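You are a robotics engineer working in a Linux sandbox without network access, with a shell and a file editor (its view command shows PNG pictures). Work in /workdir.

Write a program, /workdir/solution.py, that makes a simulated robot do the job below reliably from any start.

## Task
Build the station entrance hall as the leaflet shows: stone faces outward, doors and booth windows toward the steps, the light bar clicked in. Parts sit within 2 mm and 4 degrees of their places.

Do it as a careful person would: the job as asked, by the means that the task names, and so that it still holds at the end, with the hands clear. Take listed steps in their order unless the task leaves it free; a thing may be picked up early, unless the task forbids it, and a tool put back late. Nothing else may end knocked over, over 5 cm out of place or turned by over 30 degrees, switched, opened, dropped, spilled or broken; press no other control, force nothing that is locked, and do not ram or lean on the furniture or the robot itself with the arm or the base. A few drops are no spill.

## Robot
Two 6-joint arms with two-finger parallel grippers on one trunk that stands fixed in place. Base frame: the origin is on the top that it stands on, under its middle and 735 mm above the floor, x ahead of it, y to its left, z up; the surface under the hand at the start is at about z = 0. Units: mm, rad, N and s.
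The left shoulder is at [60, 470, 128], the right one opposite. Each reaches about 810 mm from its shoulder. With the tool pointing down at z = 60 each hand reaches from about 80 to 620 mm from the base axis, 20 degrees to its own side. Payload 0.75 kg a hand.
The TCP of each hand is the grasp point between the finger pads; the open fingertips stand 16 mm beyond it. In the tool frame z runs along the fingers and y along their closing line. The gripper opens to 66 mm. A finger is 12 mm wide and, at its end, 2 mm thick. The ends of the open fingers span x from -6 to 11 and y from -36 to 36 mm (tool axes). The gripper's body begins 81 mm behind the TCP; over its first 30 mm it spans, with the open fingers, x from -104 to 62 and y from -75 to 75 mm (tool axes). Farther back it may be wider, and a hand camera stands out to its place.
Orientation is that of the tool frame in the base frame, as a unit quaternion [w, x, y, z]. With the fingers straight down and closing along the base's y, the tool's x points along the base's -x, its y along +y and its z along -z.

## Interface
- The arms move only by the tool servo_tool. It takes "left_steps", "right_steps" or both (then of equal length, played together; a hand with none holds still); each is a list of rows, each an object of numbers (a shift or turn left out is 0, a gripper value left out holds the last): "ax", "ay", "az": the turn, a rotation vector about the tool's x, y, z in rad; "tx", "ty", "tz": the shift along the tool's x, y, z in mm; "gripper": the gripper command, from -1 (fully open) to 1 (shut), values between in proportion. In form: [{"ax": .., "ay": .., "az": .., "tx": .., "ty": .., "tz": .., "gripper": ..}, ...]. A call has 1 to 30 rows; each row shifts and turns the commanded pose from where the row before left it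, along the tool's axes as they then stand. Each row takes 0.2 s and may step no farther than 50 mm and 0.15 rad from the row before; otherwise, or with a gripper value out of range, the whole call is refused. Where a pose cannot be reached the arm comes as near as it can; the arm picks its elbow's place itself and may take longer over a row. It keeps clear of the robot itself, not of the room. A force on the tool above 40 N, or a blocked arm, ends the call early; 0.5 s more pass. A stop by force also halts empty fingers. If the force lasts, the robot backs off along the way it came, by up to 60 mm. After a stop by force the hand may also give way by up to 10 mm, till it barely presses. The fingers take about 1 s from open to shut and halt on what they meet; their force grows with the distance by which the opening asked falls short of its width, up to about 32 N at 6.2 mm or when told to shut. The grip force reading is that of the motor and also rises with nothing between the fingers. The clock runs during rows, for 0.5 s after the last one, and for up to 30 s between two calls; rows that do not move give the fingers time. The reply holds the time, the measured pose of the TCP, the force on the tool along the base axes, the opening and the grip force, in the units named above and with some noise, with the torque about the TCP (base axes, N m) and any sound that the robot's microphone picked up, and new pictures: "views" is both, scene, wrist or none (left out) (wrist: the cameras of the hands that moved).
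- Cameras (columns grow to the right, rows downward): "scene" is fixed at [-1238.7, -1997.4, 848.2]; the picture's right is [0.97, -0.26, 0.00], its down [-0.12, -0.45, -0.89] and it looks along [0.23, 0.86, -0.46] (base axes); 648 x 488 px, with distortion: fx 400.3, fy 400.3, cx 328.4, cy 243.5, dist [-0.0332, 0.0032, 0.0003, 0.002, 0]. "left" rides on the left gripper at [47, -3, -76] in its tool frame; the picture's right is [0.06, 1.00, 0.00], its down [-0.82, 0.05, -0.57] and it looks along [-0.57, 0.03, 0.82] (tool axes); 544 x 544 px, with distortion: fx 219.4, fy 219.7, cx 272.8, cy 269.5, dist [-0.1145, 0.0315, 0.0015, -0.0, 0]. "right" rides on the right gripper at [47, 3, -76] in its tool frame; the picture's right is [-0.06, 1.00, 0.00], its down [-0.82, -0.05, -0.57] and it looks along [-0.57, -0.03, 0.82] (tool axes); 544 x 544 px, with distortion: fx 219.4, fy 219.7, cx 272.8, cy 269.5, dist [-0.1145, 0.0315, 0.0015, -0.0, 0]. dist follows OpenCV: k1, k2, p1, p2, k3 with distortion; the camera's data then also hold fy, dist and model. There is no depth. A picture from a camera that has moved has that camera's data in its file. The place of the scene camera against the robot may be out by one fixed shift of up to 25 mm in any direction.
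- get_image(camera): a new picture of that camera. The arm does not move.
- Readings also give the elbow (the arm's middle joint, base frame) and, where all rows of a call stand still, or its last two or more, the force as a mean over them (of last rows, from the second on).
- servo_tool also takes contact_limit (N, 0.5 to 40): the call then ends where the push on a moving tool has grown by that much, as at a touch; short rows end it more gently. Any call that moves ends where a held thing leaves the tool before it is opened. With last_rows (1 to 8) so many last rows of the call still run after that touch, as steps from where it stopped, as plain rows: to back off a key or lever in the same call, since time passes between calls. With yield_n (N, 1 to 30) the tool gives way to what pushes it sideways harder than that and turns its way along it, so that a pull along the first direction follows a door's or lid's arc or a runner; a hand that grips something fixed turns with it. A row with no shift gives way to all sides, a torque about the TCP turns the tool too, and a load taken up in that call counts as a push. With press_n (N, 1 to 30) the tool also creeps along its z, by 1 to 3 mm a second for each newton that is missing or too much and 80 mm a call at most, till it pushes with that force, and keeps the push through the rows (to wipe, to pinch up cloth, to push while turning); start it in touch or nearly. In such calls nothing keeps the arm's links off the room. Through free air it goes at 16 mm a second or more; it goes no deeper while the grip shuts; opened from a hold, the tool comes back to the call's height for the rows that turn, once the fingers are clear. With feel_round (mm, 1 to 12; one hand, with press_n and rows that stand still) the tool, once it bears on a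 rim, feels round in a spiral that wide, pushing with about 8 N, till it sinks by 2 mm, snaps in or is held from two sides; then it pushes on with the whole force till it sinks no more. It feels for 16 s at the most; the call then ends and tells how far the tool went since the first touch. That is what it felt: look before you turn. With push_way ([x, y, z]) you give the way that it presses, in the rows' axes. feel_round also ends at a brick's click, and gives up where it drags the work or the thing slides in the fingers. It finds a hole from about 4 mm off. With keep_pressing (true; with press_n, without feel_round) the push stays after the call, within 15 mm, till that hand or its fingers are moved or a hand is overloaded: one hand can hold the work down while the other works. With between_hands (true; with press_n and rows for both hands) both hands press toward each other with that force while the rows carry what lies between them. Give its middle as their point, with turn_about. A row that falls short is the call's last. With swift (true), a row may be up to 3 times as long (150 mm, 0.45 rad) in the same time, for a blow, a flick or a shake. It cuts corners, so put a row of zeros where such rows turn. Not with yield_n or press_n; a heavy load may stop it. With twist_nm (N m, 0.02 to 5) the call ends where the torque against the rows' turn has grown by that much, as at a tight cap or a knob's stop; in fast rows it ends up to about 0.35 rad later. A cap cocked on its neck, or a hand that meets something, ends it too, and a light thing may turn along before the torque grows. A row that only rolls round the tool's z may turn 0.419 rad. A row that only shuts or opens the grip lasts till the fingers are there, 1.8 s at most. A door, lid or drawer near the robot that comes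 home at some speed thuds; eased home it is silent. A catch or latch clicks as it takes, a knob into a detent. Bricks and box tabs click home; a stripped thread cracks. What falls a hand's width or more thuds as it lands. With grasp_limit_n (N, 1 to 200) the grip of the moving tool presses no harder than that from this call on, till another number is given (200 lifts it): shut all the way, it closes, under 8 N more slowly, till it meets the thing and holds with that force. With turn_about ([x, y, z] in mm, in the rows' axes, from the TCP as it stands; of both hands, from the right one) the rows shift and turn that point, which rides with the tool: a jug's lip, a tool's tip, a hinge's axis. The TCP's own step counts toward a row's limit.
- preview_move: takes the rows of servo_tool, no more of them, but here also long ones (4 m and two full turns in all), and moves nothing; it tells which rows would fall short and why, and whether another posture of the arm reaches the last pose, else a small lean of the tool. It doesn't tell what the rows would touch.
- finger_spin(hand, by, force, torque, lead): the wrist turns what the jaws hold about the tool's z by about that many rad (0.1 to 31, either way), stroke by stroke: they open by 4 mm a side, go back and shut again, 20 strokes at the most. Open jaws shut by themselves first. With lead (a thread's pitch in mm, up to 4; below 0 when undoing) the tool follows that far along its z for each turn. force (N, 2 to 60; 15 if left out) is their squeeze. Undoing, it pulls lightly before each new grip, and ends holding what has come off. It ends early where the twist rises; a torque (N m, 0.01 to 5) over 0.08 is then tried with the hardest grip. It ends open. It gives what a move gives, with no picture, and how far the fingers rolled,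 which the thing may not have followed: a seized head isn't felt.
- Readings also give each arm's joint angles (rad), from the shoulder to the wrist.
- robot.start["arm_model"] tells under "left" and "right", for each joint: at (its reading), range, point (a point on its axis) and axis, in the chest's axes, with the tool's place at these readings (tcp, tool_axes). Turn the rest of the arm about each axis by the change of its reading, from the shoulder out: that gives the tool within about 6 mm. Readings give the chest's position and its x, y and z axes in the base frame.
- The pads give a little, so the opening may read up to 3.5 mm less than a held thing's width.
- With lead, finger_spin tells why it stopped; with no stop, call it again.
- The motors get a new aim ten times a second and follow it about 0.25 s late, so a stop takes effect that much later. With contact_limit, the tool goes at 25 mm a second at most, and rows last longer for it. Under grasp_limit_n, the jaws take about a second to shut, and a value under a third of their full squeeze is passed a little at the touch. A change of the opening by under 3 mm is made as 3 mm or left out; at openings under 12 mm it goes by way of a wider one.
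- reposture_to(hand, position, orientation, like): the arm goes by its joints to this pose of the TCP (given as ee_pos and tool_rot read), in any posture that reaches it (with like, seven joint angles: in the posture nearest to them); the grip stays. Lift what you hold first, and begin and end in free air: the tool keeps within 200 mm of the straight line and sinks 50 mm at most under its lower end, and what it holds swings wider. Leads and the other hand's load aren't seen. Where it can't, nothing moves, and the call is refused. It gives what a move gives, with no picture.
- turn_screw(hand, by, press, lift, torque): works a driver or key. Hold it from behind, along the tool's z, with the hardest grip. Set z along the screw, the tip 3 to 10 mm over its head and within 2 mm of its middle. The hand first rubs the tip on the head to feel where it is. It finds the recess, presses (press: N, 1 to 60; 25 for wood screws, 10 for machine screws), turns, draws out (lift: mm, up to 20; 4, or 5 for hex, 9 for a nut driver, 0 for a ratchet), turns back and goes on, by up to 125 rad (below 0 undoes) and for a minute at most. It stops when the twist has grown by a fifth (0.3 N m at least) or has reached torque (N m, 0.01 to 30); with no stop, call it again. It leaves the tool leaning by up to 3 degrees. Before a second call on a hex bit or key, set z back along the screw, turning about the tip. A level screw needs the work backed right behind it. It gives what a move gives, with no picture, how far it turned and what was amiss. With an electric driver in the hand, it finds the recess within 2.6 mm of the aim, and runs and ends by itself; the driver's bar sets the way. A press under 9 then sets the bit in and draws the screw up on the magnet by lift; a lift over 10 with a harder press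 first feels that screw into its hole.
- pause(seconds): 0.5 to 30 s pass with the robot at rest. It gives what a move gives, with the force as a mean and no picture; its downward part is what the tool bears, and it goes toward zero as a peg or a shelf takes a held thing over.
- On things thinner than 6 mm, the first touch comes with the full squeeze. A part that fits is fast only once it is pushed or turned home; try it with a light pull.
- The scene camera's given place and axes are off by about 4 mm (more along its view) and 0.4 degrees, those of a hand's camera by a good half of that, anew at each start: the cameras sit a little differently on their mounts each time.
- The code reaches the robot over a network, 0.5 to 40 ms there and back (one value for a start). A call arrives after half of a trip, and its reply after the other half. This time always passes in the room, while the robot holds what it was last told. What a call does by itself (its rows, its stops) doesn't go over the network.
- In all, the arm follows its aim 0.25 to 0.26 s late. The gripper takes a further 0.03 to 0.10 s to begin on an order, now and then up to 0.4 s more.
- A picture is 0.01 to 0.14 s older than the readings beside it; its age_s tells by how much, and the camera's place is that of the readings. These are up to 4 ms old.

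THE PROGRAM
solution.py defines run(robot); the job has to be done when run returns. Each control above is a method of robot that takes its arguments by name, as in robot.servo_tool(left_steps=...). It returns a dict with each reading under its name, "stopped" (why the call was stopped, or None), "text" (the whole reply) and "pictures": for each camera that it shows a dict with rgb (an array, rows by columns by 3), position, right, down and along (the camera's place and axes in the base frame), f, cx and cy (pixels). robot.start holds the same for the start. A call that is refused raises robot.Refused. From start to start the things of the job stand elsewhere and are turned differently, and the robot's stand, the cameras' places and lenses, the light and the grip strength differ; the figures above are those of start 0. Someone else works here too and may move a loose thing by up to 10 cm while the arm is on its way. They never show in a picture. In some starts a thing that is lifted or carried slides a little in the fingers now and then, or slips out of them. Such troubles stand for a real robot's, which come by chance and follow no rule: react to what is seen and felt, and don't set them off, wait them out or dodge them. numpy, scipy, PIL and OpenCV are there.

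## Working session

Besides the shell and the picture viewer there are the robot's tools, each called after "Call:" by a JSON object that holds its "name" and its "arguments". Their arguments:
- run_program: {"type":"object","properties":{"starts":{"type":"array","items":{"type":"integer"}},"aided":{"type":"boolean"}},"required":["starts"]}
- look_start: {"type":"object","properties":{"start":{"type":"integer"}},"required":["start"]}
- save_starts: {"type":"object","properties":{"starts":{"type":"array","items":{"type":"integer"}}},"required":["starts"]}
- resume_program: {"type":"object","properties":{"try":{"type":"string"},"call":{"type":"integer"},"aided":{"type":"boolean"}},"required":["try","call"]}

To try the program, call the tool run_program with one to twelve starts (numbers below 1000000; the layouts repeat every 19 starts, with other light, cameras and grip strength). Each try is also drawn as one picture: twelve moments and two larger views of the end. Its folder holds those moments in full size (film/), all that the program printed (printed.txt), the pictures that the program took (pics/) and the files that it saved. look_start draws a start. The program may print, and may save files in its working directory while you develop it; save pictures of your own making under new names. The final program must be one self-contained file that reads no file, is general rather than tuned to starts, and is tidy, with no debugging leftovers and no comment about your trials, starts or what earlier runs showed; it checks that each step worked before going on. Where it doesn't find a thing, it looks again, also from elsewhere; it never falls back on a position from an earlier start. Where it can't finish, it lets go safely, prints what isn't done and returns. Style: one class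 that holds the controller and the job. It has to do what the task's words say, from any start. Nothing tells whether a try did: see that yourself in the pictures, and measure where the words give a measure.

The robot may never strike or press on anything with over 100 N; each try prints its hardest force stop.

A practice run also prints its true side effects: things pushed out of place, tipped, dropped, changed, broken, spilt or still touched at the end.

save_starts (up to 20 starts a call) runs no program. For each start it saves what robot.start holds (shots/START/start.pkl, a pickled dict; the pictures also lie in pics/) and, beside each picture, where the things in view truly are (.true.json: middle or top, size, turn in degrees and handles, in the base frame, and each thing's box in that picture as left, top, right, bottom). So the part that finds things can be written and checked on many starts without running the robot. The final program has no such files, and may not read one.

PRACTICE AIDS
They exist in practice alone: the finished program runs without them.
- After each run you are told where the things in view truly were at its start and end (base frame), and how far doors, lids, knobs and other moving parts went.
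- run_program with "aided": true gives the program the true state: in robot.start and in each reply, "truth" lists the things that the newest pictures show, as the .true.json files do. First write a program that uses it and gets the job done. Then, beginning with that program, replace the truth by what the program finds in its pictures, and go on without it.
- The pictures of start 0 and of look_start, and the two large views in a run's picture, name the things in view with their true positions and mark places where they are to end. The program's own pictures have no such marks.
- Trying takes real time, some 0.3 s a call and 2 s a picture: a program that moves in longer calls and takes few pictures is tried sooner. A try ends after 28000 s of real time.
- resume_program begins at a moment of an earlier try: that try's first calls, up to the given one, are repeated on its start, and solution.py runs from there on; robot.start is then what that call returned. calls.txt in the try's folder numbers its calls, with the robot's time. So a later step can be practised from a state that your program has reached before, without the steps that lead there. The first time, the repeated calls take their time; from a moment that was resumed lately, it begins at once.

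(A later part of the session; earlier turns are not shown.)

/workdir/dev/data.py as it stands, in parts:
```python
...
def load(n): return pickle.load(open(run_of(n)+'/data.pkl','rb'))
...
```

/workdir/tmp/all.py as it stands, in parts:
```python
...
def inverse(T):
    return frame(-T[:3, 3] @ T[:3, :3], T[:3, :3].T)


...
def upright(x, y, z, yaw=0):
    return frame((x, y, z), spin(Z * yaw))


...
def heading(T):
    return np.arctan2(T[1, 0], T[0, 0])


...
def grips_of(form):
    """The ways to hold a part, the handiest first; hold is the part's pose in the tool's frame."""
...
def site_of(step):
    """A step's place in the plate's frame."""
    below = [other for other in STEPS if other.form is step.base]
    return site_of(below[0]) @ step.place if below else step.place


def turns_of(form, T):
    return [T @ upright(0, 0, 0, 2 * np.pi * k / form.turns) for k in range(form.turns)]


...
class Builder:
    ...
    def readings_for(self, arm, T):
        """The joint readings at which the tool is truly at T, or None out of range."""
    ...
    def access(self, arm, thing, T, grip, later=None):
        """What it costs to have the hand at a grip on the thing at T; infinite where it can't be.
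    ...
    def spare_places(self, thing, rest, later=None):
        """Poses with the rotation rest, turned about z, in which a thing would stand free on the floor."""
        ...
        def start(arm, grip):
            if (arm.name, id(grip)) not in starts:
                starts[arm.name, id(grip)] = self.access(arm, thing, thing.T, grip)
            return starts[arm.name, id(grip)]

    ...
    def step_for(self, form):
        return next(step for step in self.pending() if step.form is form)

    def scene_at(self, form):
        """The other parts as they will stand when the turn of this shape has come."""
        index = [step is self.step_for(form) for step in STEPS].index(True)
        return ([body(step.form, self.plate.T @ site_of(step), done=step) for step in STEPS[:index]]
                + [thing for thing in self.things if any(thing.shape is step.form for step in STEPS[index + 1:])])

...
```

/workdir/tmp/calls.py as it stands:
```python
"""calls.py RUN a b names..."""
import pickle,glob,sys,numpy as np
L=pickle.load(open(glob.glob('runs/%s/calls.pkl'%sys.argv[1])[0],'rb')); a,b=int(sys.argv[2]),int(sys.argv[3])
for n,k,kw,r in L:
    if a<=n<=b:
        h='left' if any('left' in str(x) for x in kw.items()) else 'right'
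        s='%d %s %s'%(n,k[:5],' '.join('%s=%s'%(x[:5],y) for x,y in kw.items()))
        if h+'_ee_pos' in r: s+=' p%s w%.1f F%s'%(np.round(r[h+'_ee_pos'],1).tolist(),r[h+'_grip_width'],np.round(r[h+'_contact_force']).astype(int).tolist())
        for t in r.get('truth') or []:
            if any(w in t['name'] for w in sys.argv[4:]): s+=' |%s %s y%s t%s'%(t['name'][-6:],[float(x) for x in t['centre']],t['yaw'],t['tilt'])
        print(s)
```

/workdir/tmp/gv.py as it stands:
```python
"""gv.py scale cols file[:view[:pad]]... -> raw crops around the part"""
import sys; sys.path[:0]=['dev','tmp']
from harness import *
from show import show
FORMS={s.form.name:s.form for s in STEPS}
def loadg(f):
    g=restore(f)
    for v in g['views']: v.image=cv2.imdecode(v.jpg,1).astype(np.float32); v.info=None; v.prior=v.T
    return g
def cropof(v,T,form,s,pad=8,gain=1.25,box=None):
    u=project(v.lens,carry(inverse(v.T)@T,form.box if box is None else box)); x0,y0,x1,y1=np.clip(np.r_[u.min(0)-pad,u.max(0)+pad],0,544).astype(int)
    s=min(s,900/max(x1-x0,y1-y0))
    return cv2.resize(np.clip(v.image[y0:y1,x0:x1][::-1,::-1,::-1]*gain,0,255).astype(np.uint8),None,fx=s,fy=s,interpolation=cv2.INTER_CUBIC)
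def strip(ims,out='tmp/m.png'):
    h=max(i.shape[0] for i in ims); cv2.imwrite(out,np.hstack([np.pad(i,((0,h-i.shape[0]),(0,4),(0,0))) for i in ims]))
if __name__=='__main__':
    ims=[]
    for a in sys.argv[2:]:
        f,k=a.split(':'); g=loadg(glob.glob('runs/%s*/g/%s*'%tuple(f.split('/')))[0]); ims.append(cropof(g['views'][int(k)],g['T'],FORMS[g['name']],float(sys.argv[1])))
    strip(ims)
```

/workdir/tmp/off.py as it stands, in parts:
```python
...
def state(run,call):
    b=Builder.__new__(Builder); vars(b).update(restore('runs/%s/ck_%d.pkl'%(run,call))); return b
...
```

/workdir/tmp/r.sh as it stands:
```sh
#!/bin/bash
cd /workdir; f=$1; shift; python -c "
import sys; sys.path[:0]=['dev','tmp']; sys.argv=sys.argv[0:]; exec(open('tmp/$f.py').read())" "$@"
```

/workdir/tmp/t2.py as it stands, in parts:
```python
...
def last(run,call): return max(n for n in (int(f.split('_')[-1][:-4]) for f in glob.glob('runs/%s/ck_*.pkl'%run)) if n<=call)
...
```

```bash
cd /workdir && cat > tmp/rel.py <<'E'
import pickle,glob,sys,numpy as np
for f in sorted(glob.glob('runs/03[012]*/calls.pkl')):
    L=pickle.load(open(f,'rb')); w=66; last={}; out=[]
    for n,k,kw,r in L:
        now={}
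        for t in r.get('truth') or []: now.setdefault(t['name'],[]).append(t)
        if 'right_grip_width' in r:
            w2=r['right_grip_width']
            if w2>w+5 and w<34 and r['right_gripper_force']<10:
                p=np.array(r['right_ee_pos'])
                for name,ts in now.items():
                    for t in ts:
                        if np.linalg.norm(np.array(t['centre'])-p)<60 and name in last:
                            o=min(last[name],key=lambda o:np.linalg.norm(np.array(o['centre'])-t['centre']))
                            if abs(o['tilt']-t['tilt'])>=3 or 'turret' in name and p[2]>200 and w>25: out.append('%d %s w%.1f t%d->%d'%(n,name[-6:],w,o['tilt'],t['tilt']))
            w=w2
        last.update(now)
    print(f.split('/')[1],out)
E
python tmp/rel.py | cut -c1-300; python tmp/calls.py 032_start5 266 280 window side | grep -v previ | cut -c1-260; grep -n "^#2[5-8][0-9] " runs/032_start5/log.txt | cut -c1-220
```

```text
030_start0 ['864 turret w26.7 t0->0']
030_start10 []
030_start4 ['194  booth w30.9 t4->0']
030_start6 []
031_start1 []
031_start10 ['909 turret w26.6 t0->0']
031_start12 ['993 turret w26.6 t0->0']
031_start14 ['881 turret w27.0 t2->0']
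031_start16 []
031_start17 ['176  bench w33.2 t91->96', '200  bench w33.2 t5->0', '1005 turret w26.9 t1->0']
031_start2 ['174  bench w33.1 t5->0', '821 turret w26.9 t1->0']
031_start3 ['788 turret w26.8 t1->0']
031_start8 ['159  bench w33.1 t4->0', '901 turret w26.9 t2->0']
031_start9 ['164  booth w18.7 t91->88', '785 turret w26.6 t1->0']
032_start1 []
032_start11 ['1130 turret w26.1 t1->11', '1212 turret w25.8 t3->9', '1212 dome w25.8 t3->9']
032_start13 ['375 e wall w4.2 t5->0']
032_start15 []
032_start16 []
032_start18 []
032_start3 ['334 e wall w4.6 t29->90', '884 turret w26.8 t2->0']
032_start4 ['390 e wall w4.4 t9->0']
032_start5 ['328 e wall w4.4 t7->0']
032_start7 []
267 servo right=30 p[297.8, -26.0, 143.2] w18.5 F[0, 0, 3] |w wall [402.0, -201.0, 66.0] y90.0 t0 |e wall [295.0, 85.0, 59.0] y-90.0 t0 |e wall [295.0, -15.0, 59.0] y-90.0 t0
268 get_i camer=right |w wall [402.0, -201.0, 66.0] y90.0 t0 |e wall [295.0, 85.0, 59.0] y-90.0 t0 |e wall [295.0, -15.0, 59.0] y-90.0 t0
269 servo right=4 p[296.6, -26.5, 116.6] w18.5 F[0, 0, 2] |w wall [402.0, -201.0, 66.0] y90.0 t0 |e wall [295.0, 85.0, 59.0] y-90.0 t0 |e wall [295.0, -15.0, 59.0] y-90.0 t0
270 get_i camer=right |w wall [402.0, -201.0, 66.0] y90.0 t0 |e wall [295.0, 85.0, 59.0] y-90.0 t0 |e wall [295.0, -15.0, 59.0] y-90.0 t0
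271 servo right=3 p[297.3, -25.5, 103.4] w18.5 F[1, 0, 1] |w wall [402.0, -201.0, 66.0] y90.0 t0 |e wall [295.0, 85.0, 59.0] y-90.0 t0 |e wall [295.0, -15.0, 59.0] y-90.0 t0
272 servo right=1 p[297.2, -25.5, 103.3] w4.4 F[0, -1, 4] |w wall [402.0, -201.0, 66.0] y90.0 t0 |e wall [295.0, 85.0, 59.0] y-90.0 t0 |e wall [296.0, -15.0, 59.0] y-90.0 t0
273 servo right=3 p[297.2, -26.6, 126.5] w4.4 F[0, 1, -3] |w wall [402.0, -201.0, 66.0] y90.0 t0 |e wall [295.0, 85.0, 59.0] y-90.0 t0 |e wall [296.0, -16.0, 82.0] y-90.0 t0
274 get_i camer=right |w wall [402.0, -201.0, 66.0] y90.0 t0 |e wall [295.0, 85.0, 59.0] y-90.0 t0 |e wall [296.0, -16.0, 82.0] y-90.0 t0
276 servo right=30 p[331.5, -114.6, 252.7] w4.4 F[-1, -2, -1] |w wall [402.0, -201.0, 66.0] y90.0 t0 |e wall [295.0, 85.0, 59.0] y-90.0 t0 |e wall [342.0, -105.0, 212.0] y110.0 t17
277 servo right=18 p[354.5, -127.0, 139.3] w4.4 F[0, 0, 1] |w wall [450.0, -200.0, 23.0] y90.0 t98 |e wall [295.0, 85.0, 59.0] y-90.0 t0 |e wall [370.0, -121.0, 101.0] y179.0 t17
279 servo left_=21 p[390.3, -15.8, 156.0] w65.9 F[-3, 3, 1] |w wall [450.0, -200.0, 23.0] y90.0 t98 |e wall [295.0, 85.0, 59.0] y-90.0 t0 |e wall [370.0, -121.0, 99.0] y179.0 t17
280 get_i camer=right |w wall [450.0, -200.0, 23.0] y90.0 t98 |e wall [295.0, 85.0, 59.0] y-90.0 t0 |e wall [370.0, -121.0, 99.0] y179.0 t17
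132:#250 382s c99   bring to 0.4 -> [-0.2 0.5 2.2 | 0.2 -0.1 0.1] F [0.2 0.  0.9]
133:#251 383s c99   bring to 0.0 -> [-0.1 0.0 1.0 | 0.1 -0.2 0.2] F [-0.8  0.4  3.1]
134:#253 385s c99   press False (0.0 -0.1 -0.1)F7 (0.0 -0.1 0.0)F-2
135:#255 385s c100   gauge n 273 *0.80/0.3(0.9) 0.77/0.3(0.5) 0.41/0.8(24.2) change [-0.9 0.2 -0.3 | -0.0 0.4 -0.0] cams 0.3/0.82 0.3/0.77 low 0.44/35/bench
137:#260 390s c102   gauge n 303 *0.82/0.8(0.8) 0.79/0.9(2.3) 0.76/0.9(2.1) change [-0.3 -0.0 0.8 | 0.0 0.1 0.1] cams 0.4/0.83 0.1/0.79 low 0.53/35/bench
139:#260 390s c102 === step 4 side wall
140:#264 401s c103 take right side wall point [ 0  0 84] axis [0. 1. 0.] cost 0.1 tool z [ 0.    0.17 -0.98] x [0.02 0.98 0.17]
141:#268 409s c103   refine share 0.89 n 36 [0.1 -0.9 -0.2 | 0.0 0.0 -0.5]
142:#270 410s c103   refine share 0.81 n 33 [0.3 0.2 0.0 | 0.0 0.0 0.1]
143:#272 412s c103   taken opening 4.4 [0.3 -0.0 0.5 | 0.0 0.0 -0.0]
144:#274 413s c104   gauge n 14 0.85/2.4(0.6) 0.85/2.5(0.6) *0.77/4.6(18.4) change [-2.0 -17.9 -3.0 | -11.3 1.5 0.9] cams 0.4/0.91
146:#279 430s c105   watch from [ 40. 188. 146.] 2
147:#281 430s c106   gauge n 67 0.28/0.1(1.0) 0.31/0.1(2.7) *0.74/1.2(25.9) 0.75/1.2(26.0) change [24.8 -1.0 8.5 | -0.7 -17.5 0.3] cams 0.4/0.50 0.3/0.59 low 0.21/154/window
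149:#282 434s c106   bring to 11.0 -> [-9.1 1.2 10.6 | 0.2 -0.1 0.0] F [-3.1 -2.9 -1.3]
150:#283 435s c106   bring to 9.0 -> [-0.9 -0.5 8.4 | 0.1 0.1 -0.1] F [-2.6 -2.5 -0.5]
151:#285 435s c108   gauge n 74 *0.75/1.3(0.9) 0.74/1.4(1.0) 0.74/1.3(1.3) change [-0.4 -0.6 0.1 | -0.3 0.7 -0.1] cams 0.3/0.65 0.1/0.61 low 0.33/83/window
153:#286 438s c108   bring to 3.5 -> [1.3 -2.0 5.3 | -0.1 0.1 -0.3] F [3.6 2.8 2.4]
154:#287 439s c108   bring to 8.0 -> [-0.8 -0.7 8.7 | -0.0 0.2 -0.3] F [-0.9 -0.2 -2. ]
155:#288 440s c108   bring to 3.5 -> [0.9 0.5 4.9 | 0.1 -0.4 0.0] F [ 0.2 -0.6  3.5]
156:#289 440s c108   bring to 1.8 -> [0.9 0.7 5.0 | 0.2 -0.4 0.0] F [-0.3 -0.8  7.7]
```

```bash
cd /workdir && grep -n "taken\|take right\|take left\|Setback\|set down" runs/032_start7/log.txt | head -12 | cut -c1-200; grep -n "taken\|take right\|take left\|Setback\|set down" runs/032_start16/log.txt | head -8 | cut -c1-200; echo; grep -h "taken" runs/03[12]*/log.txt | sed 's/.*\[//' | awk '{d=sqrt($1*$1+$2*$2+$3*$3); b=int(d); h[b]++} END {for(k in h) print k,h[k]}' | sort -n | tr '\n' ';'; grep "taken" runs/03[12]*/log.txt | awk -F'[' '{split($2,a," "); d=sqrt(a[1]^2+a[2]^2+a[3]^2); if(d>2.6) print}' | cut -c1-140
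```

```text
24:#63 108s c40 take right light bar point [0 0 5] axis [0. 1. 0.] cost 0.0 tool z [ 0.  0. -1.] x [0.03 1.   0.  ]
27:#71 117s c40   taken opening 11.7 [0.9 -0.0 0.3 | 0.0 0.0 -0.0]
30:#73 118s c41 set down at [ 130. -120.    0.] up [0. 0. 1.]
34:#92 162s c47 take right turret point [ 0  0 30] axis [0. 1. 0.] cost 0.0 tool z [ 0.  0. -1.] x [ 1.   -0.04  0.  ]
37:#102 180s c48   taken opening 26.0 [-0.1 -0.0 -1.7 | 0.0 -0.1 -0.0]
40:#104 181s c48 set down at [ 152. -296.    0.] up [0. 0. 1.]
46:#118 206s c55 take right bench point [ 0  0 10] axis [1. 0. 0.] cost 0.0 tool z [ 0.  0. -1.] x [-0.4   0.92  0.  ]
49:#126 216s c55   taken opening 33.1 [0.7 -0.0 0.1 | 0.0 0.4 0.0]
70:#167 290s c66 take right bench point [ 0  0 10] axis [1. 0. 0.] cost 1.9 tool z [ 0.34 -0.05 -0.94] x [-0.93  0.14 -0.34]
73:#175 302s c66   taken opening 34.7 [-1.0 0.0 -7.4 | -0.0 0.3 0.0]
203:Setback: the bench does not go into its place.
211:Setback: the bench is not in sight.
24:#65 113s c43 take right light bar point [0 0 5] axis [-0. -1. -0.] cost 0.0 tool z [ 0.  0. -1.] x [-0.  1.  0.]
27:#73 122s c43   taken opening 12.0 [0.6 -0.0 0.6 | 0.0 0.1 0.0]
30:#75 123s c43 set down at [ 130. -296.    0.] up [0. 0. 1.]
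36:#99 163s c54 take right bench point [0 0 8] axis [0. 1. 0.] cost 3.5 tool z [-0.29 -0.03 -0.96] x [-0.96  0.    0.29]
39:#108 178s c54   taken opening 12.7 [-0.7 -0.0 -0.1 | 0.0 -0.2 0.0]
42:#110 180s c54 set down at [174. -98.   0.] up [0. 0. 1.]
46:#127 216s c61 take right bench point [ 0  0 10] axis [-1. -0. -0.] cost 1.9 tool z [ 0.29 -0.17 -0.94] x [-0.81  0.48 -0.34]
49:#135 226s c62   taken opening 33.1 [0.5 0.0 -0.6 | -0.0 0.4 0.0]

0 128;1 72;2 32;3 24;4 8;5 3;6 4;7 3;runs/031_start1/log.txt:#78 133s c45   taken opening 11.9 [0.9 0.0 -3.4 | -0.0 0.2 -0.0]
runs/031_start10/log.txt:#73 133s c55   taken opening 25.2 [2.3 -0.0 -2.5 | 0.0 0.4 -0.0]
runs/031_start10/log.txt:#282 413s c102   taken opening 4.6 [2.4 0.0 -1.4 | -0.0 0.2 -0.0]
runs/031_start10/log.txt:#557 794s c187   taken opening 9.8 [0.5 0.0 -3.0 | -0.0 0.2 -0.0]
runs/031_start10/log.txt:#695 988s c235   taken opening 10.1 [2.8 0.0 -1.6 | -0.0 0.5 0.0]
runs/031_start12/log.txt:#372 619s c183   taken opening 4.2 [2.5 0.0 0.9 | -0.0 0.4 0.0]
runs/031_start12/log.txt:#409 676s c193   taken opening 4.5 [0.2 -0.0 4.6 | 0.0 0.1 0.0]
runs/031_start12/log.txt:#485 787s c220   taken opening 9.8 [1.1 0.0 -3.5 | -0.0 0.4 -0.0]
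runs/031_start12/log.txt:#520 833s c231   taken opening 10.5 [1.1 0.0 2.9 | -0.0 0.2 -0.0]
runs/031_start12/log.txt:#633 1001s c268   taken opening 9.8 [-3.4 -0.0 -2.8 | 0.0 -0.6 -0.0]
runs/031_start12/log.txt:#963 1496s c410   taken opening 26.6 [-2.4 -0.0 -2.2 | 0.0 0.0 -0.0]
runs/031_start14/log.txt:#459 722s c192   taken opening 9.9 [-3.0 -0.0 1.0 | 0.0 -0.4 -0.0]
runs/031_start14/log.txt:#570 891s c230   taken opening 9.9 [3.4 0.0 -2.5 | -0.0 0.7 -0.0]
runs/031_start14/log.txt:#903 1406s c366   taken opening 22.8 [-2.4 0.0 2.6 | -0.0 -0.4 -0.0]
runs/031_start16/log.txt:#183 302s c68   taken opening 34.8 [-1.4 -0.0 -4.8 | 0.0 -0.2 -0.0]
runs/031_start16/log.txt:#260 409s c86   taken opening 4.8 [4.8 0.0 -0.1 | -0.0 0.9 -0.0]
runs/031_start16/log.txt:#459 703s c144   taken opening 10.1 [1.7 0.0 -3.2 | -0.0 0.6 0.0]
runs/031_start16/log.txt:#613 930s c194   taken opening 10.1 [-4.8 -0.0 -4.5 | 0.0 -0.7 0.0]
runs/031_start17/log.txt:#300 419s c126   taken opening 30.4 [-2.7 -0.0 -2.2 | 0.0 0.1 -0.0]
runs/031_start17/log.txt:#586 831s c207   taken opening 9.9 [1.7 0.0 -2.4 | -0.0 0.1 -0.0]
runs/031_start17/log.txt:#703 990s c246   taken opening 10.1 [6.3 0.0 -4.7 | -0.0 1.0 0.0]
runs/031_start2/log.txt:#455 678s c166   taken opening 9.8 [3.5 0.0 -5.1 | -0.0 1.0 0.0]
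runs/031_start2/log.txt:#794 1190s c292   taken opening 26.9 [-3.5 0.0 4.6 | -0.0 0.1 0.0]
runs/031_start3/log.txt:#439 641s c167   taken opening 9.9 [0.1 -0.0 -3.2 | 0.0 0.1 0.0]
runs/031_start3/log.txt:#552 805s c206   taken opening 11.0 [0.5 0.0 3.1 | -0.0 0.0 -0.0]
runs/031_start3/log.txt:#588 860s c219   taken opening 9.9 [2.5 0.0 -2.2 | -0.0 0.4 0.0]
runs/031_start8/log.txt:#387 581s c144   taken opening 4.6 [2.0 0.0 -2.5 | -0.0 0.3 0.0]
runs/031_start8/log.txt:#556 819s c199   taken opening 10.8 [-3.1 -0.0 3.2 | 0.0 -0.9 -0.0]
runs/031_start8/log.txt:#858 1256s c320   taken opening 26.9 [-2.3 -0.0 -2.5 | 0.0 0.2 -0.0]
runs/031_start9/log.txt:#589 862s c204   taken opening 11.5 [-0.9 -0.0 4.3 | 0.0 0.1 0.0]
runs/032_start1/log.txt:#76 128s c44   taken opening 11.9 [-0.8 -0.0 -3.1 | 0.0 0.1 -0.0]
runs/032_start1/log.txt:#190 322s c83   taken opening 12.8 [-2.9 0.0 -2.1 | -11.1 -0.8 -31.0]
runs/032_start11/log.txt:#653 850s c189   taken opening 9.9 [3.1 -0.0 -1.9 | 0.0 0.6 -0.0]
runs/032_start11/log.txt:#911 1183s c275   taken opening 12.8 [-2.5 0.0 5.0 | -0.0 -0.5 0.0]
runs/032_start13/log.txt:#251 306s c87   taken opening 18.9 [0.5 0.0 3.9 | -0.0 0.1 0.0]
runs/032_start15/log.txt:#105 167s c50   taken opening 22.7 [1.3 0.0 -2.4 | -0.0 0.2 -0.0]
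runs/032_start15/log.txt:#383 551s c112   taken opening 4.3 [-1.1 -0.0 3.4 | 0.0 -0.1 -0.0]
runs/032_start15/log.txt:#559 944s c260   taken opening 44.8 [3.3 -0.0 1.4 | 0.0 0.2 0.0]
runs/032_start16/log.txt:#181 299s c73   taken opening 34.8 [-3.3 -0.0 -7.1 | 0.0 -0.7 -0.0]
runs/032_start3/log.txt:#120 235s c95   taken opening 33.2 [2.4 -0.0 3.1 | 0.0 0.6 0.0]
runs/032_start3/log.txt:#248 405s c126   taken opening 4.6 [-0.6 0.0 2.7 | -0.0 0.1 0.0]
runs/032_start3/log.txt:#325 518s c146   taken opening 4.4 [-2.7 0.0 -1.0 | -0.0 -0.6 0.0]
runs/032_start3/log.txt:#463 729s c185   taken opening 9.9 [3.7 0.0 -4.9 | -0.0 1.0 0.0]
runs/032_start3/log.txt:#535 827s c208   taken opening 9.9 [2.5 -0.0 -3.2 | 0.0 0.4 0.0]
runs/032_start3/log.txt:#625 952s c236   taken opening 9.9 [3.9 0.0 -2.5 | -0.0 0.6 0.0]
runs/032_start4/log.txt:#306 444s c95   taken opening 4.6 [1.2 0.0 -2.4 | -0.0 0.1 -0.0]
runs/032_start4/log.txt:#381 549s c115   taken opening 4.4 [3.3 -0.0 2.2 | 0.0 0.4 -0.0]
runs/032_start5/log.txt:#318 472s c115   taken opening 4.4 [-4.5 0.0 -4.2 | -0.0 -0.8 -0.0]
runs/032_start7/log.txt:#175 302s c66   taken opening 34.7 [-1.0 0.0 -7.4 | -0.0 0.3 0.0]
```

```bash
cd /workdir && cat > tmp/jt.py <<'E'
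import pickle,glob,sys,numpy as np
np.set_printoptions(precision=2,suppress=True,linewidth=170)
L=pickle.load(open('runs/%s/calls.pkl'%sys.argv[1],'rb')); a,b=int(sys.argv[2]),int(sys.argv[3])
for n,k,kw,r in L:
    if a<=n<=b and 'right_ee_pos' in r: print(n,kw,np.array(r['right_ee_pos']),np.degrees(np.delete(r['right_joint angles'],2)),np.round(r['right_contact_force']))
E
python tmp/jt.py 032_start7 169 176; python tmp/jt.py 032_start16 175 182;  python tmp/jt.py 031_start17 697 703; python tmp/jt.py 031_start2 788 794; grep -n "^#1[67][0-9] " runs/032_start7/log.txt | sed -n 1,8p | cut -c1-200
```

```text
169 {'right_steps': 27} [204.9  64.8  63.4] [ 82.39  46.98  50.48 -21.43  85.31  93.79] [-1.  1.  1.]
171 {'right_steps': 3} [202.5  64.9  46.7] [ 82.51  47.1   53.57 -21.08  81.7   95.51] [1. 2. 1.]
173 {'right_steps': 3} [197.5  65.8  29.8] [ 82.79  48.3   54.49 -20.68  80.21  96.03] [0. 1. 5.]
174 {'right_steps': 2} [197.4  65.4  29.6] [ 83.02  47.78  55.58 -21.2   79.18  96.2 ] [1. 7. 1.]
175 {'right_steps': 1} [196.   64.8  29.6] [ 83.19  47.73  55.81 -21.43  79.41  96.31] [-1.  6. -0.]
176 {'right_steps': 3} [194.8  61.2  45.6] [ 83.31  47.1   53.8  -21.08  83.02  95.  ] [-1.  1. -2.]
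175 {'right_steps': 29} [ 63.8 115.1  53. ] [ 88.29  50.71  43.2    3.9   81.59 -60.39] [0. 2. 2.]
177 {'right_steps': 4} [ 65.2 112.7  26. ] [ 87.89  50.48  48.7    4.7   75.92 -61.19] [-0.  3.  1.]
179 {'right_steps': 3} [ 64.9 111.4   8.7] [ 87.72  52.02  49.27   5.33  74.71 -61.48] [-1. -1. 11.]
180 {'right_steps': 2} [ 65.2 112.7   8.5] [ 88.01  51.8   49.79   4.7   73.91 -61.31] [ 1.  8. -1.]
181 {'right_steps': 1} [ 65.2 113.2   8.6] [ 88.01  51.68  49.79   4.58  73.8  -61.31] [1. 7. 1.]
182 {'right_steps': 3} [ 65.5 111.6  24.2] [ 88.01  51.22  47.78   4.41  77.12 -60.5 ] [ 1.  0. -3.]
698 {'right_steps': 4} [234.7 127.4 117.6] [ 70.7   37.18  60.62  11.57  53.69 156.7 ] [1. 4. 1.]
700 {'right_steps': 3} [234.2 128.8  99.6] [ 70.59  38.22  62.28  12.89  51.11 154.7 ] [0. 1. 2.]
701 {'right_steps': 2} [234.6 126.   97.9] [ 70.59  38.22  62.51  12.32  51.8  154.93] [ 2.  5. -0.]
702 {'right_steps': 1} [234.4 125.5  97.7] [ 70.59  38.1   62.68  12.38  51.62 154.93] [ 1.  5. -1.]
703 {'right_steps': 3} [234.7 124.2 115.7] [ 70.47  37.47  60.1   11.8   55.41 155.79] [ 1.  0. -2.]
789 {'right_steps': 4} [458.3  57.1  61.4] [  59.19   55.69   37.41  -23.61   64.8  -128.8 ] [ 3.  5. -0.]
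791 {'right_steps': 3} [457.3  55.4  44.6] [  59.19   55.58   40.79  -24.29   61.99 -127.43] [ 6.  9. -1.]
792 {'right_steps': 2} [456.9  57.3  54.5] [  59.19   55.58   38.9   -23.38   63.6  -128.51] [ 3.  4. -0.]
793 {'right_steps': 1} [456.7  57.1  54.7] [  59.19   55.52   38.9   -23.38   63.71 -128.51] [1. 1. 1.]
794 {'right_steps': 3} [455.2  58.2  82.6] [  59.19   55.41   33.69  -22.     68.7  -130.98] [-1. -2. -2.]
69:#164 280s c65 inspect bench merit 0.82 share 0.75 at (193.4 70.4 17.6) yaw 83.4 tilt 0.0 truth [194.  69.  18.] 83 0
70:#167 290s c66 take right bench point [ 0  0 10] axis [1. 0. 0.] cost 1.9 tool z [ 0.34 -0.05 -0.94] x [-0.93  0.14 -0.34]
71:#170 298s c66   refine share 0.60 n 83 [0.5 -0.7 0.0 | 0.0 0.0 -0.4]
72:#172 299s c66   refine share 0.54 n 90 [0.1 0.0 0.3 | 0.0 0.0 0.1]
73:#175 302s c66   taken opening 34.7 [-1.0 0.0 -7.4 | -0.0 0.3 0.0]
74:#177 303s c67   gauge n 78 *0.58/2.0(0.9) 0.63/0.8(7.3) 0.55/2.1(4.5) change [0.9 0.0 0.3 | 0.1 -0.7 -0.1] cams 0.0/0.00
```

```bash
cd /workdir && sed -n 20,60p runs/032_start18/log.txt | cut -c1-220; sed -n 1,20p runs/032_start18/log.txt | grep -i "bar\|dome\|set up" | cut -c1-200; ls runs/032_start18/ck*; cat tmp/plan.py
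```

```text
    right joints [-1.29  0.35  0.78  2.77 -0.99  1.31] base [6.9 -21.0 2.0 | 0.1 -0.2 1.8] eye [-0.9 -1.4 -2.8 | 0.3 0.1 0.0] sd [0.4 0.4 1.1 | 0.1 0.1 0.3]
    left joints [ 0.14  0.73 -0.76 -1.1  -1.21  0.36] base [-23.1 -16.7 0.0 | -0.2 0.1 1.8] eye [2.1 1.4 -3.2 | 0.0 -0.2 -0.0] sd [1.4 1.2 1.5 | 0.2 0.2 0.3]
#57 96s c38 === step 99 way
#65 111s c40 inspect light bar merit 1.04 share 0.90 at (458.5 -200.2 14.6) yaw -90.1 tilt 0.0
#67 124s c50 take right light bar point [0 0 5] axis [0. 1. 0.] cost 2.3 tool z [ 0.01 -0.5  -0.87] x [-0.02  0.87 -0.5 ]
#71 132s c50   refine share 0.92 n 113 [-0.1 -0.2 -0.7 | 0.0 0.0 -0.1]
#73 133s c50   refine share 0.91 n 109 [-0.2 -0.3 -0.0 | 0.0 0.0 0.0]
#75 135s c50   taken opening 12.0 [-1.0 0.0 -0.7 | -0.0 -0.3 -0.0]
#77 136s c50   gauge n 110 *0.88/3.5(1.1) 0.88/3.5(1.2) 0.51/3.1(24.5) change [0.3 0.4 0.8 | -0.2 -0.1 0.1] cams 1.1/0.86
           at (458.9 -200.5 37.2) yaw -90.4 tilt 0.8
#77 136s c50 set down at [ 176. -190.   73.] up [-1.  0.  0.]
#81 150s c52   gauge n 109 *0.74/1.4(0.8) 0.72/1.4(0.7) 0.61/1.0(16.0) change [-0.4 0.1 0.5 | -0.2 -0.4 0.1] cams 2.5/0.90
           at (172.5 -172.7 95.3) yaw -12.9 tilt 90.7
Setback: a pose is out of reach.
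#90 161s c53 === step 99 way
Setback: a pose is out of reach.
Setback: a pose is out of reach.
Setback: a pose is out of reach.
Setback: a pose is out of reach.
Setback: a pose is out of reach.
#90 161s c53 === step 0 bench
Setback: a pose is out of reach.
Setback: a pose is out of reach.
Setback: a pose is out of reach.
Setback: a pose is out of reach.
Setback: a pose is out of reach.
Setback: a pose is out of reach.
Setback: a pose is out of reach.
Setback: a pose is out of reach.
Setback: a pose is out of reach.
Not done: the bench is not in its place.
Not done: the bench is not in its place.
Not done: the booth is not in its place.
Not done: the window wall is not in its place.
Not done: the side wall is not in its place.
Not done: the side wall is not in its place.
Not done: the door wall is not in its place.
Not done: the column is not in its place.
Not done: the column is not in its place.
Not done: the column is not in its place.
Not done: the column is not in its place.
#57 96s c38 set up; missing []
    light bar     merit 0.95 share 0.71 at (458.4 -200.0 13.4) yaw -90.2 tilt 0.0
    dome          merit 0.78 share 0.45 at (385.8 -330.5 24.0) yaw -40.4 tilt 0.0
runs/032_start18/ck_90.pkl
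"""offline planning of whole jobs"""
from gv import *
class P(Builder):
    def __init__(s,n):
        s.start=pickle.load(open(f'shots/{n}/start.pkl','rb')); Builder.__init__(s,s); T=upright(352,-200-100*(n in(13,14,15)),21,-90*DEG)
        s.plate=body(PLATE,T,place=T); s.scenery+=[body(f,T) for f in BOARD]+[s.plate]
        s.things=[body(FORMS[k],T,done=False,racked=False) for k,T in pickle.load(open('tmp/lay/%d.pkl'%n,'rb'))]
        for a in s.arms: s.park(a)
        s.keep_out=[]
    def park(s,arm): arm.q=s.readings_for(arm,HOMES[arm.name])
    def recover(s): pass
    def loose(s,form):
        C=[t for t in s.things if t.shape is form and not t.done]
        if not C: raise Trouble('MISSING')
        return min(C,key=lambda t:nearness(t.T[:3,3],SHOULDER['right']))
    def lift(s,arm): pass
    def inspect(s,t): return t
    Refused=KeyError
    def grasp(s,arm,thing,grip): s.cur=thing; s.o=' %s(%d %d %s)%s%.0f'%(thing.shape.name[:5],*thing.T[:2,3],up(thing.T),arm.name[0],grip.cost); s.c=grip.cost; return True
    def set_down(s,arm,T): s.cur.T=T; s.out+=s.o+'>(%d %d %s)'%(*T[:2,3],up(T))
    def seat(s,step,base,place):
        s.cur.T=s.cur.place=place; s.cur.done=step
        if s.c>1.2: s.out+=s.o+'!'
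def up(T): return '%s%s'%('-+'[int(T[2,np.abs(T[2,:3]).argmax()]>0)],'xyz'[np.abs(T[2,:3]).argmax()])
if __name__=='__main__':
  for n in map(int,sys.argv[1:]):
    b=P(n); b.out=''; t0=time.time(); b.set_up=lambda:None; b.straighten=lambda:None; b.build()
    print(n,b.out,'%.0fs'%(time.time()-t0),flush=True)
```

```bash
cd /workdir && cat > tmp/t2.py <<'E'
from off import *
b=state('032_start18',90); bar=[t for t in b.things if t.shape is BAR][0]
W=b.plate.T@inverse(upright(352,-200,21,-90*DEG)); bar.T=W@upright(458.5,-200.2,9,-90.1*DEG)
for a in b.arms: a.held=None; a.q=b.readings_for(a,HOMES[a.name]); a.opening=66
b.park=lambda a:None
later=b.scene_at(BAR); goals=turns_of(BAR,b.plate.T@site_of(b.step_for(BAR)))
G=grips_of(BAR); t0=time.time()
for g in G:
    if g.cost<4:
        c=b.access(b.right,bar,bar.T,g)
        if c<np.inf: print('start',g.point,g.axis,round(g.cost,1),round(c,1),(bar.T@inverse(g.hold))[:3,2].round(2))
E=[(min(b.access(b.right,bar,T,g,later) for T in goals),g) for g in G if g.cost<4]
print([(round(c,1),round(g.cost,1)) for c,g in E if c<np.inf])
P=b.spare_places(bar,RESTS[0],later); print(len(P),time.time()-t0)
g0=[g for c,g in E if c<np.inf][0]
print([(T[:2,3].round().tolist(),round(heading(T)/DEG),round(b.access(b.right,bar,T,g0,later),1)) for T in P[:25]])
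E
bash tmp/r.sh t2
```

```text
start [0 0 5] [0. 1. 0.] 0.0 1.0 [ 0.  0. -1.]
start [0 0 5] [-0. -1. -0.] 0.0 1.0 [ 0.  0. -1.]
start [0 0 5] [0. 1. 0.] 1.5 1.0 [ 0.  0. -1.]
start [0 0 5] [-0. -1. -0.] 1.5 1.0 [ 0.  0. -1.]
start [0 0 5] [0. 1. 0.] 1.6 1.1 [ 0.   -0.17 -0.98]
start [0 0 5] [-0. -1. -0.] 1.6 1.1 [ 0.   -0.17 -0.98]
start [0 0 5] [0. 1. 0.] 1.6 1.1 [-0.    0.17 -0.98]
start [0 0 5] [-0. -1. -0.] 1.6 1.1 [-0.    0.17 -0.98]
start [0 0 5] [0. 1. 0.] 1.9 1.2 [ 0.01 -0.34 -0.94]
start [0 0 5] [-0. -1. -0.] 1.9 1.3 [ 0.01 -0.34 -0.94]
start [0 0 5] [0. 1. 0.] 1.9 1.3 [-0.01  0.34 -0.94]
start [0 0 5] [-0. -1. -0.] 1.9 1.2 [-0.01  0.34 -0.94]
start [0 0 5] [0. 1. 0.] 2.3 1.8 [ 0.01 -0.5  -0.87]
start [0 0 5] [-0. -1. -0.] 2.3 2.3 [ 0.01 -0.5  -0.87]
start [0 0 5] [0. 1. 0.] 2.3 1.7 [-0.01  0.5  -0.87]
start [0 0 5] [-0. -1. -0.] 2.3 1.6 [-0.01  0.5  -0.87]
start [0 0 5] [0. 1. 0.] 3.0 0.9 [ 0.  0. -1.]
start [0 0 5] [-0. -1. -0.] 3.0 0.9 [ 0.  0. -1.]
start [0 0 5] [0. 1. 0.] 3.1 1.0 [ 0.   -0.17 -0.98]
start [0 0 5] [-0. -1. -0.] 3.1 1.0 [ 0.   -0.17 -0.98]
start [0 0 5] [0. 1. 0.] 3.1 1.0 [-0.    0.17 -0.98]
start [0 0 5] [-0. -1. -0.] 3.1 1.0 [-0.    0.17 -0.98]
start [0 0 5] [0. 1. 0.] 3.4 1.2 [ 0.01 -0.34 -0.94]
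start [0 0 5] [-0. -1. -0.] 3.4 1.2 [ 0.01 -0.34 -0.94]
start [0 0 5] [0. 1. 0.] 3.4 1.2 [-0.01  0.34 -0.94]
start [0 0 5] [-0. -1. -0.] 3.4 1.2 [-0.01  0.34 -0.94]
start [0 0 5] [0. 1. 0.] 3.8 1.8 [ 0.01 -0.5  -0.87]
start [0 0 5] [-0. -1. -0.] 3.8 1.9 [ 0.01 -0.5  -0.87]
start [0 0 5] [0. 1. 0.] 3.8 1.6 [-0.01  0.5  -0.87]
start [0 0 5] [-0. -1. -0.] 3.8 1.5 [-0.01  0.5  -0.87]
[(np.float64(2.0), np.float64(0.0)), (np.float64(2.0), np.float64(0.0)), (np.float64(2.0), np.float64(0.1)), (np.float64(2.0), np.float64(0.1)), (np.float64(2.0), np.float64(0.1)), (np.float64(2.0), np.float64(0.1)), (np.float64(2.8), np.float64(0.4)), (np.float64(2.8), np.float64(0.4)), (np.float64(2.8), np.float64(0.4)), (np.float64(2.8), np.float64(0.4)), (np.float64(3.6), np.float64(0.8)), (np.float64(3.6), np.float64(0.8)), (np.float64(1.8), np.float64(1.5)), (np.float64(1.8), np.float64(1.5)), (np.float64(2.0), np.float64(1.6)), (np.float64(2.0), np.float64(1.6)), (np.float64(2.0), np.float64(1.6)), (np.float64(2.0), np.float64(1.6)), (np.float64(2.0), np.float64(1.9)), (np.float64(2.0), np.float64(1.9)), (np.float64(2.0), np.float64(1.9)), (np.float64(2.0), np.float64(1.9)), (np.float64(2.8), np.float64(2.3)), (np.float64(2.8), np.float64(2.3)), (np.float64(2.8), np.float64(2.3)), (np.float64(2.8), np.float64(2.3)), (np.float64(1.7), np.float64(3.0)), (np.float64(1.7), np.float64(3.0)), (np.float64(1.7), np.float64(3.1)), (np.float64(1.7), np.float64(3.1)), (np.float64(1.7), np.float64(3.1)), (np.float64(1.7), np.float64(3.1)), (np.float64(2.0), np.float64(3.4)), (np.float64(2.0), np.float64(3.4)), (np.float64(2.0), np.float64(3.4)), (np.float64(2.0), np.float64(3.4)), (np.float64(2.2), np.float64(3.8)), (np.float64(2.3), np.float64(3.8)), (np.float64(2.3), np.float64(3.8)), (np.float64(2.2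), np.float64(3.8))]
123 1.9526097774505615
[([174.0, -230.0], 90, inf), ([174.0, -230.0], -90, inf), ([130.0, -230.0], 120, inf), ([152.0, -230.0], -90, inf), ([130.0, -252.0], 120, inf), ([174.0, -252.0], 90, inf), ([130.0, -252.0], -60, inf), ([130.0, -230.0], -60, inf), ([152.0, -230.0], 90, inf), ([174.0, -252.0], -90, inf), ([218.0, -230.0], 90, inf), ([152.0, -252.0], -90, inf), ([152.0, -252.0], 90, inf), ([174.0, -274.0], 90, inf), ([218.0, -230.0], -90, inf), ([174.0, -208.0], 90, inf), ([218.0, -208.0], -90, inf), ([218.0, -252.0], -90, inf), ([130.0, -208.0], 60, inf), ([152.0, -208.0], 90, inf), ([152.0, -208.0], -90, inf), ([130.0, -208.0], -120, inf), ([130.0, -274.0], 120, inf), ([130.0, -208.0], -90, inf), ([174.0, -274.0], -90, inf)]
```

```bash
cd /workdir && cat > tmp/end.py <<'E'
import pickle,glob,sys,numpy as np
for f in sorted(glob.glob('runs/%s*/calls.pkl'%sys.argv[1])):
    L=pickle.load(open(f,'rb')); last={}
    for n,k,kw,r in L:
        for t in r.get('truth') or []: last[t['name']]=t
    print(f.split('/')[1],' '.join('%s%s/%d'%(k.split()[-1][:5],[int(x) for x in t['centre']],t['tilt']) for k,t in last.items() if any(w in k for w in ('podium','plate','frame','roof','turret','dome'))))
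E
python tmp/end.py 031; python - <<'E'
import pickle,numpy as np
s=pickle.load(open('/workdir/shots/0/start.pkl','rb'))
print([j['range'] for j in s['arm_model']['right']['joints']] if 'joints' in s['arm_model']['right'] else s['arm_model']['right'])
E
ls runs/031_start2 | grep -v ck_; grep -A8 "step 98" runs/032_start3/log.txt | cut -c1-150
```

```text
031_start1 frame[283, -474, 20]/0 roof[474, -539, 31]/0 turre[312, -70, 31]/0 dome[470, -408, 24]/0 podiu[343, -200, 15]/0
031_start10 frame[352, -201, 127]/0 roof[352, -201, 155]/0 turre[352, -201, 193]/0 dome[352, -201, 223]/0 podiu[343, -200, 15]/0
031_start12 frame[352, -201, 127]/0 roof[352, -201, 155]/0 turre[351, -201, 193]/0 dome[351, -201, 223]/0 podiu[343, -200, 15]/0
031_start14 frame[351, -301, 127]/0 roof[351, -300, 155]/0 turre[351, -301, 193]/0 dome[351, -301, 223]/0
031_start16 frame[352, -201, 127]/0 roof[430, -450, 31]/0 turre[285, -72, 31]/0 dome[440, -332, 24]/0
031_start17 frame[352, -200, 127]/0 roof[352, -199, 155]/0 turre[352, -199, 193]/0 dome[352, -199, 223]/0 podiu[343, -200, 15]/0
031_start2 frame[352, -200, 127]/0 roof[352, -201, 155]/0 turre[352, -200, 193]/0 dome[352, -200, 223]/0 podiu[343, -200, 15]/0
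031_start3 frame[352, -200, 127]/0 roof[351, -199, 155]/0 turre[351, -199, 193]/0 dome[152, -381, 10]/105 podiu[343, -200, 15]/0
031_start8 frame[353, -200, 127]/0 roof[353, -200, 155]/0 turre[353, -200, 193]/0 dome[353, -200, 223]/0 podiu[343, -201, 15]/0
031_start9 frame[353, -201, 127]/0 roof[353, -201, 155]/0 turre[353, -202, 193]/0 dome[158, -275, 15]/0
{'at': [0.33283, 0.10385, 0.0, 1.47411, -0.00175, 1.58179, 0.33039], 'range': [[-3.05433, 3.05433], [-1.81514, 1.22173], [0.0, 0.0], [0.03491, 3.10669], [-3.05433, 3.05433], [-1.8326, 2.19911], [-3.05433, 3.05433]], 'point': [[60.0, -470.0, -48.0], [60.0, -470.0, 0.0], [60.0, -470.0, 0.0], [145.4, -440.5, 292.3], [334.4, -375.2, 290.8], [428.9, -342.5, 290.1], [427.1, -343.3, 185.4]], 'axis': [[0.0, 0.0, 1.0], [-0.3267, 0.9451, 0.0], [0.0, 0.0, 0.0], [-0.3267, 0.9451, 0.0], [0.9451, 0.3266, -0.0071], [-0.3267, 0.9451, -0.0017], [-0.0166, -0.0076, -0.9998]], 'slides': [False, False, False, False, False, False, False], 'tcp': [425.6, -344.0, 90.4], 'tool_axes': [[-0.9999, -0.0015, 0.0159], [-0.0017, 1.0, -0.0076], [-0.0158, -0.0076, -0.9998]]}
all.py
calls.pkl
calls.txt
film
film.png
g
log.txt
o
pics
printed.txt
solution.py
```

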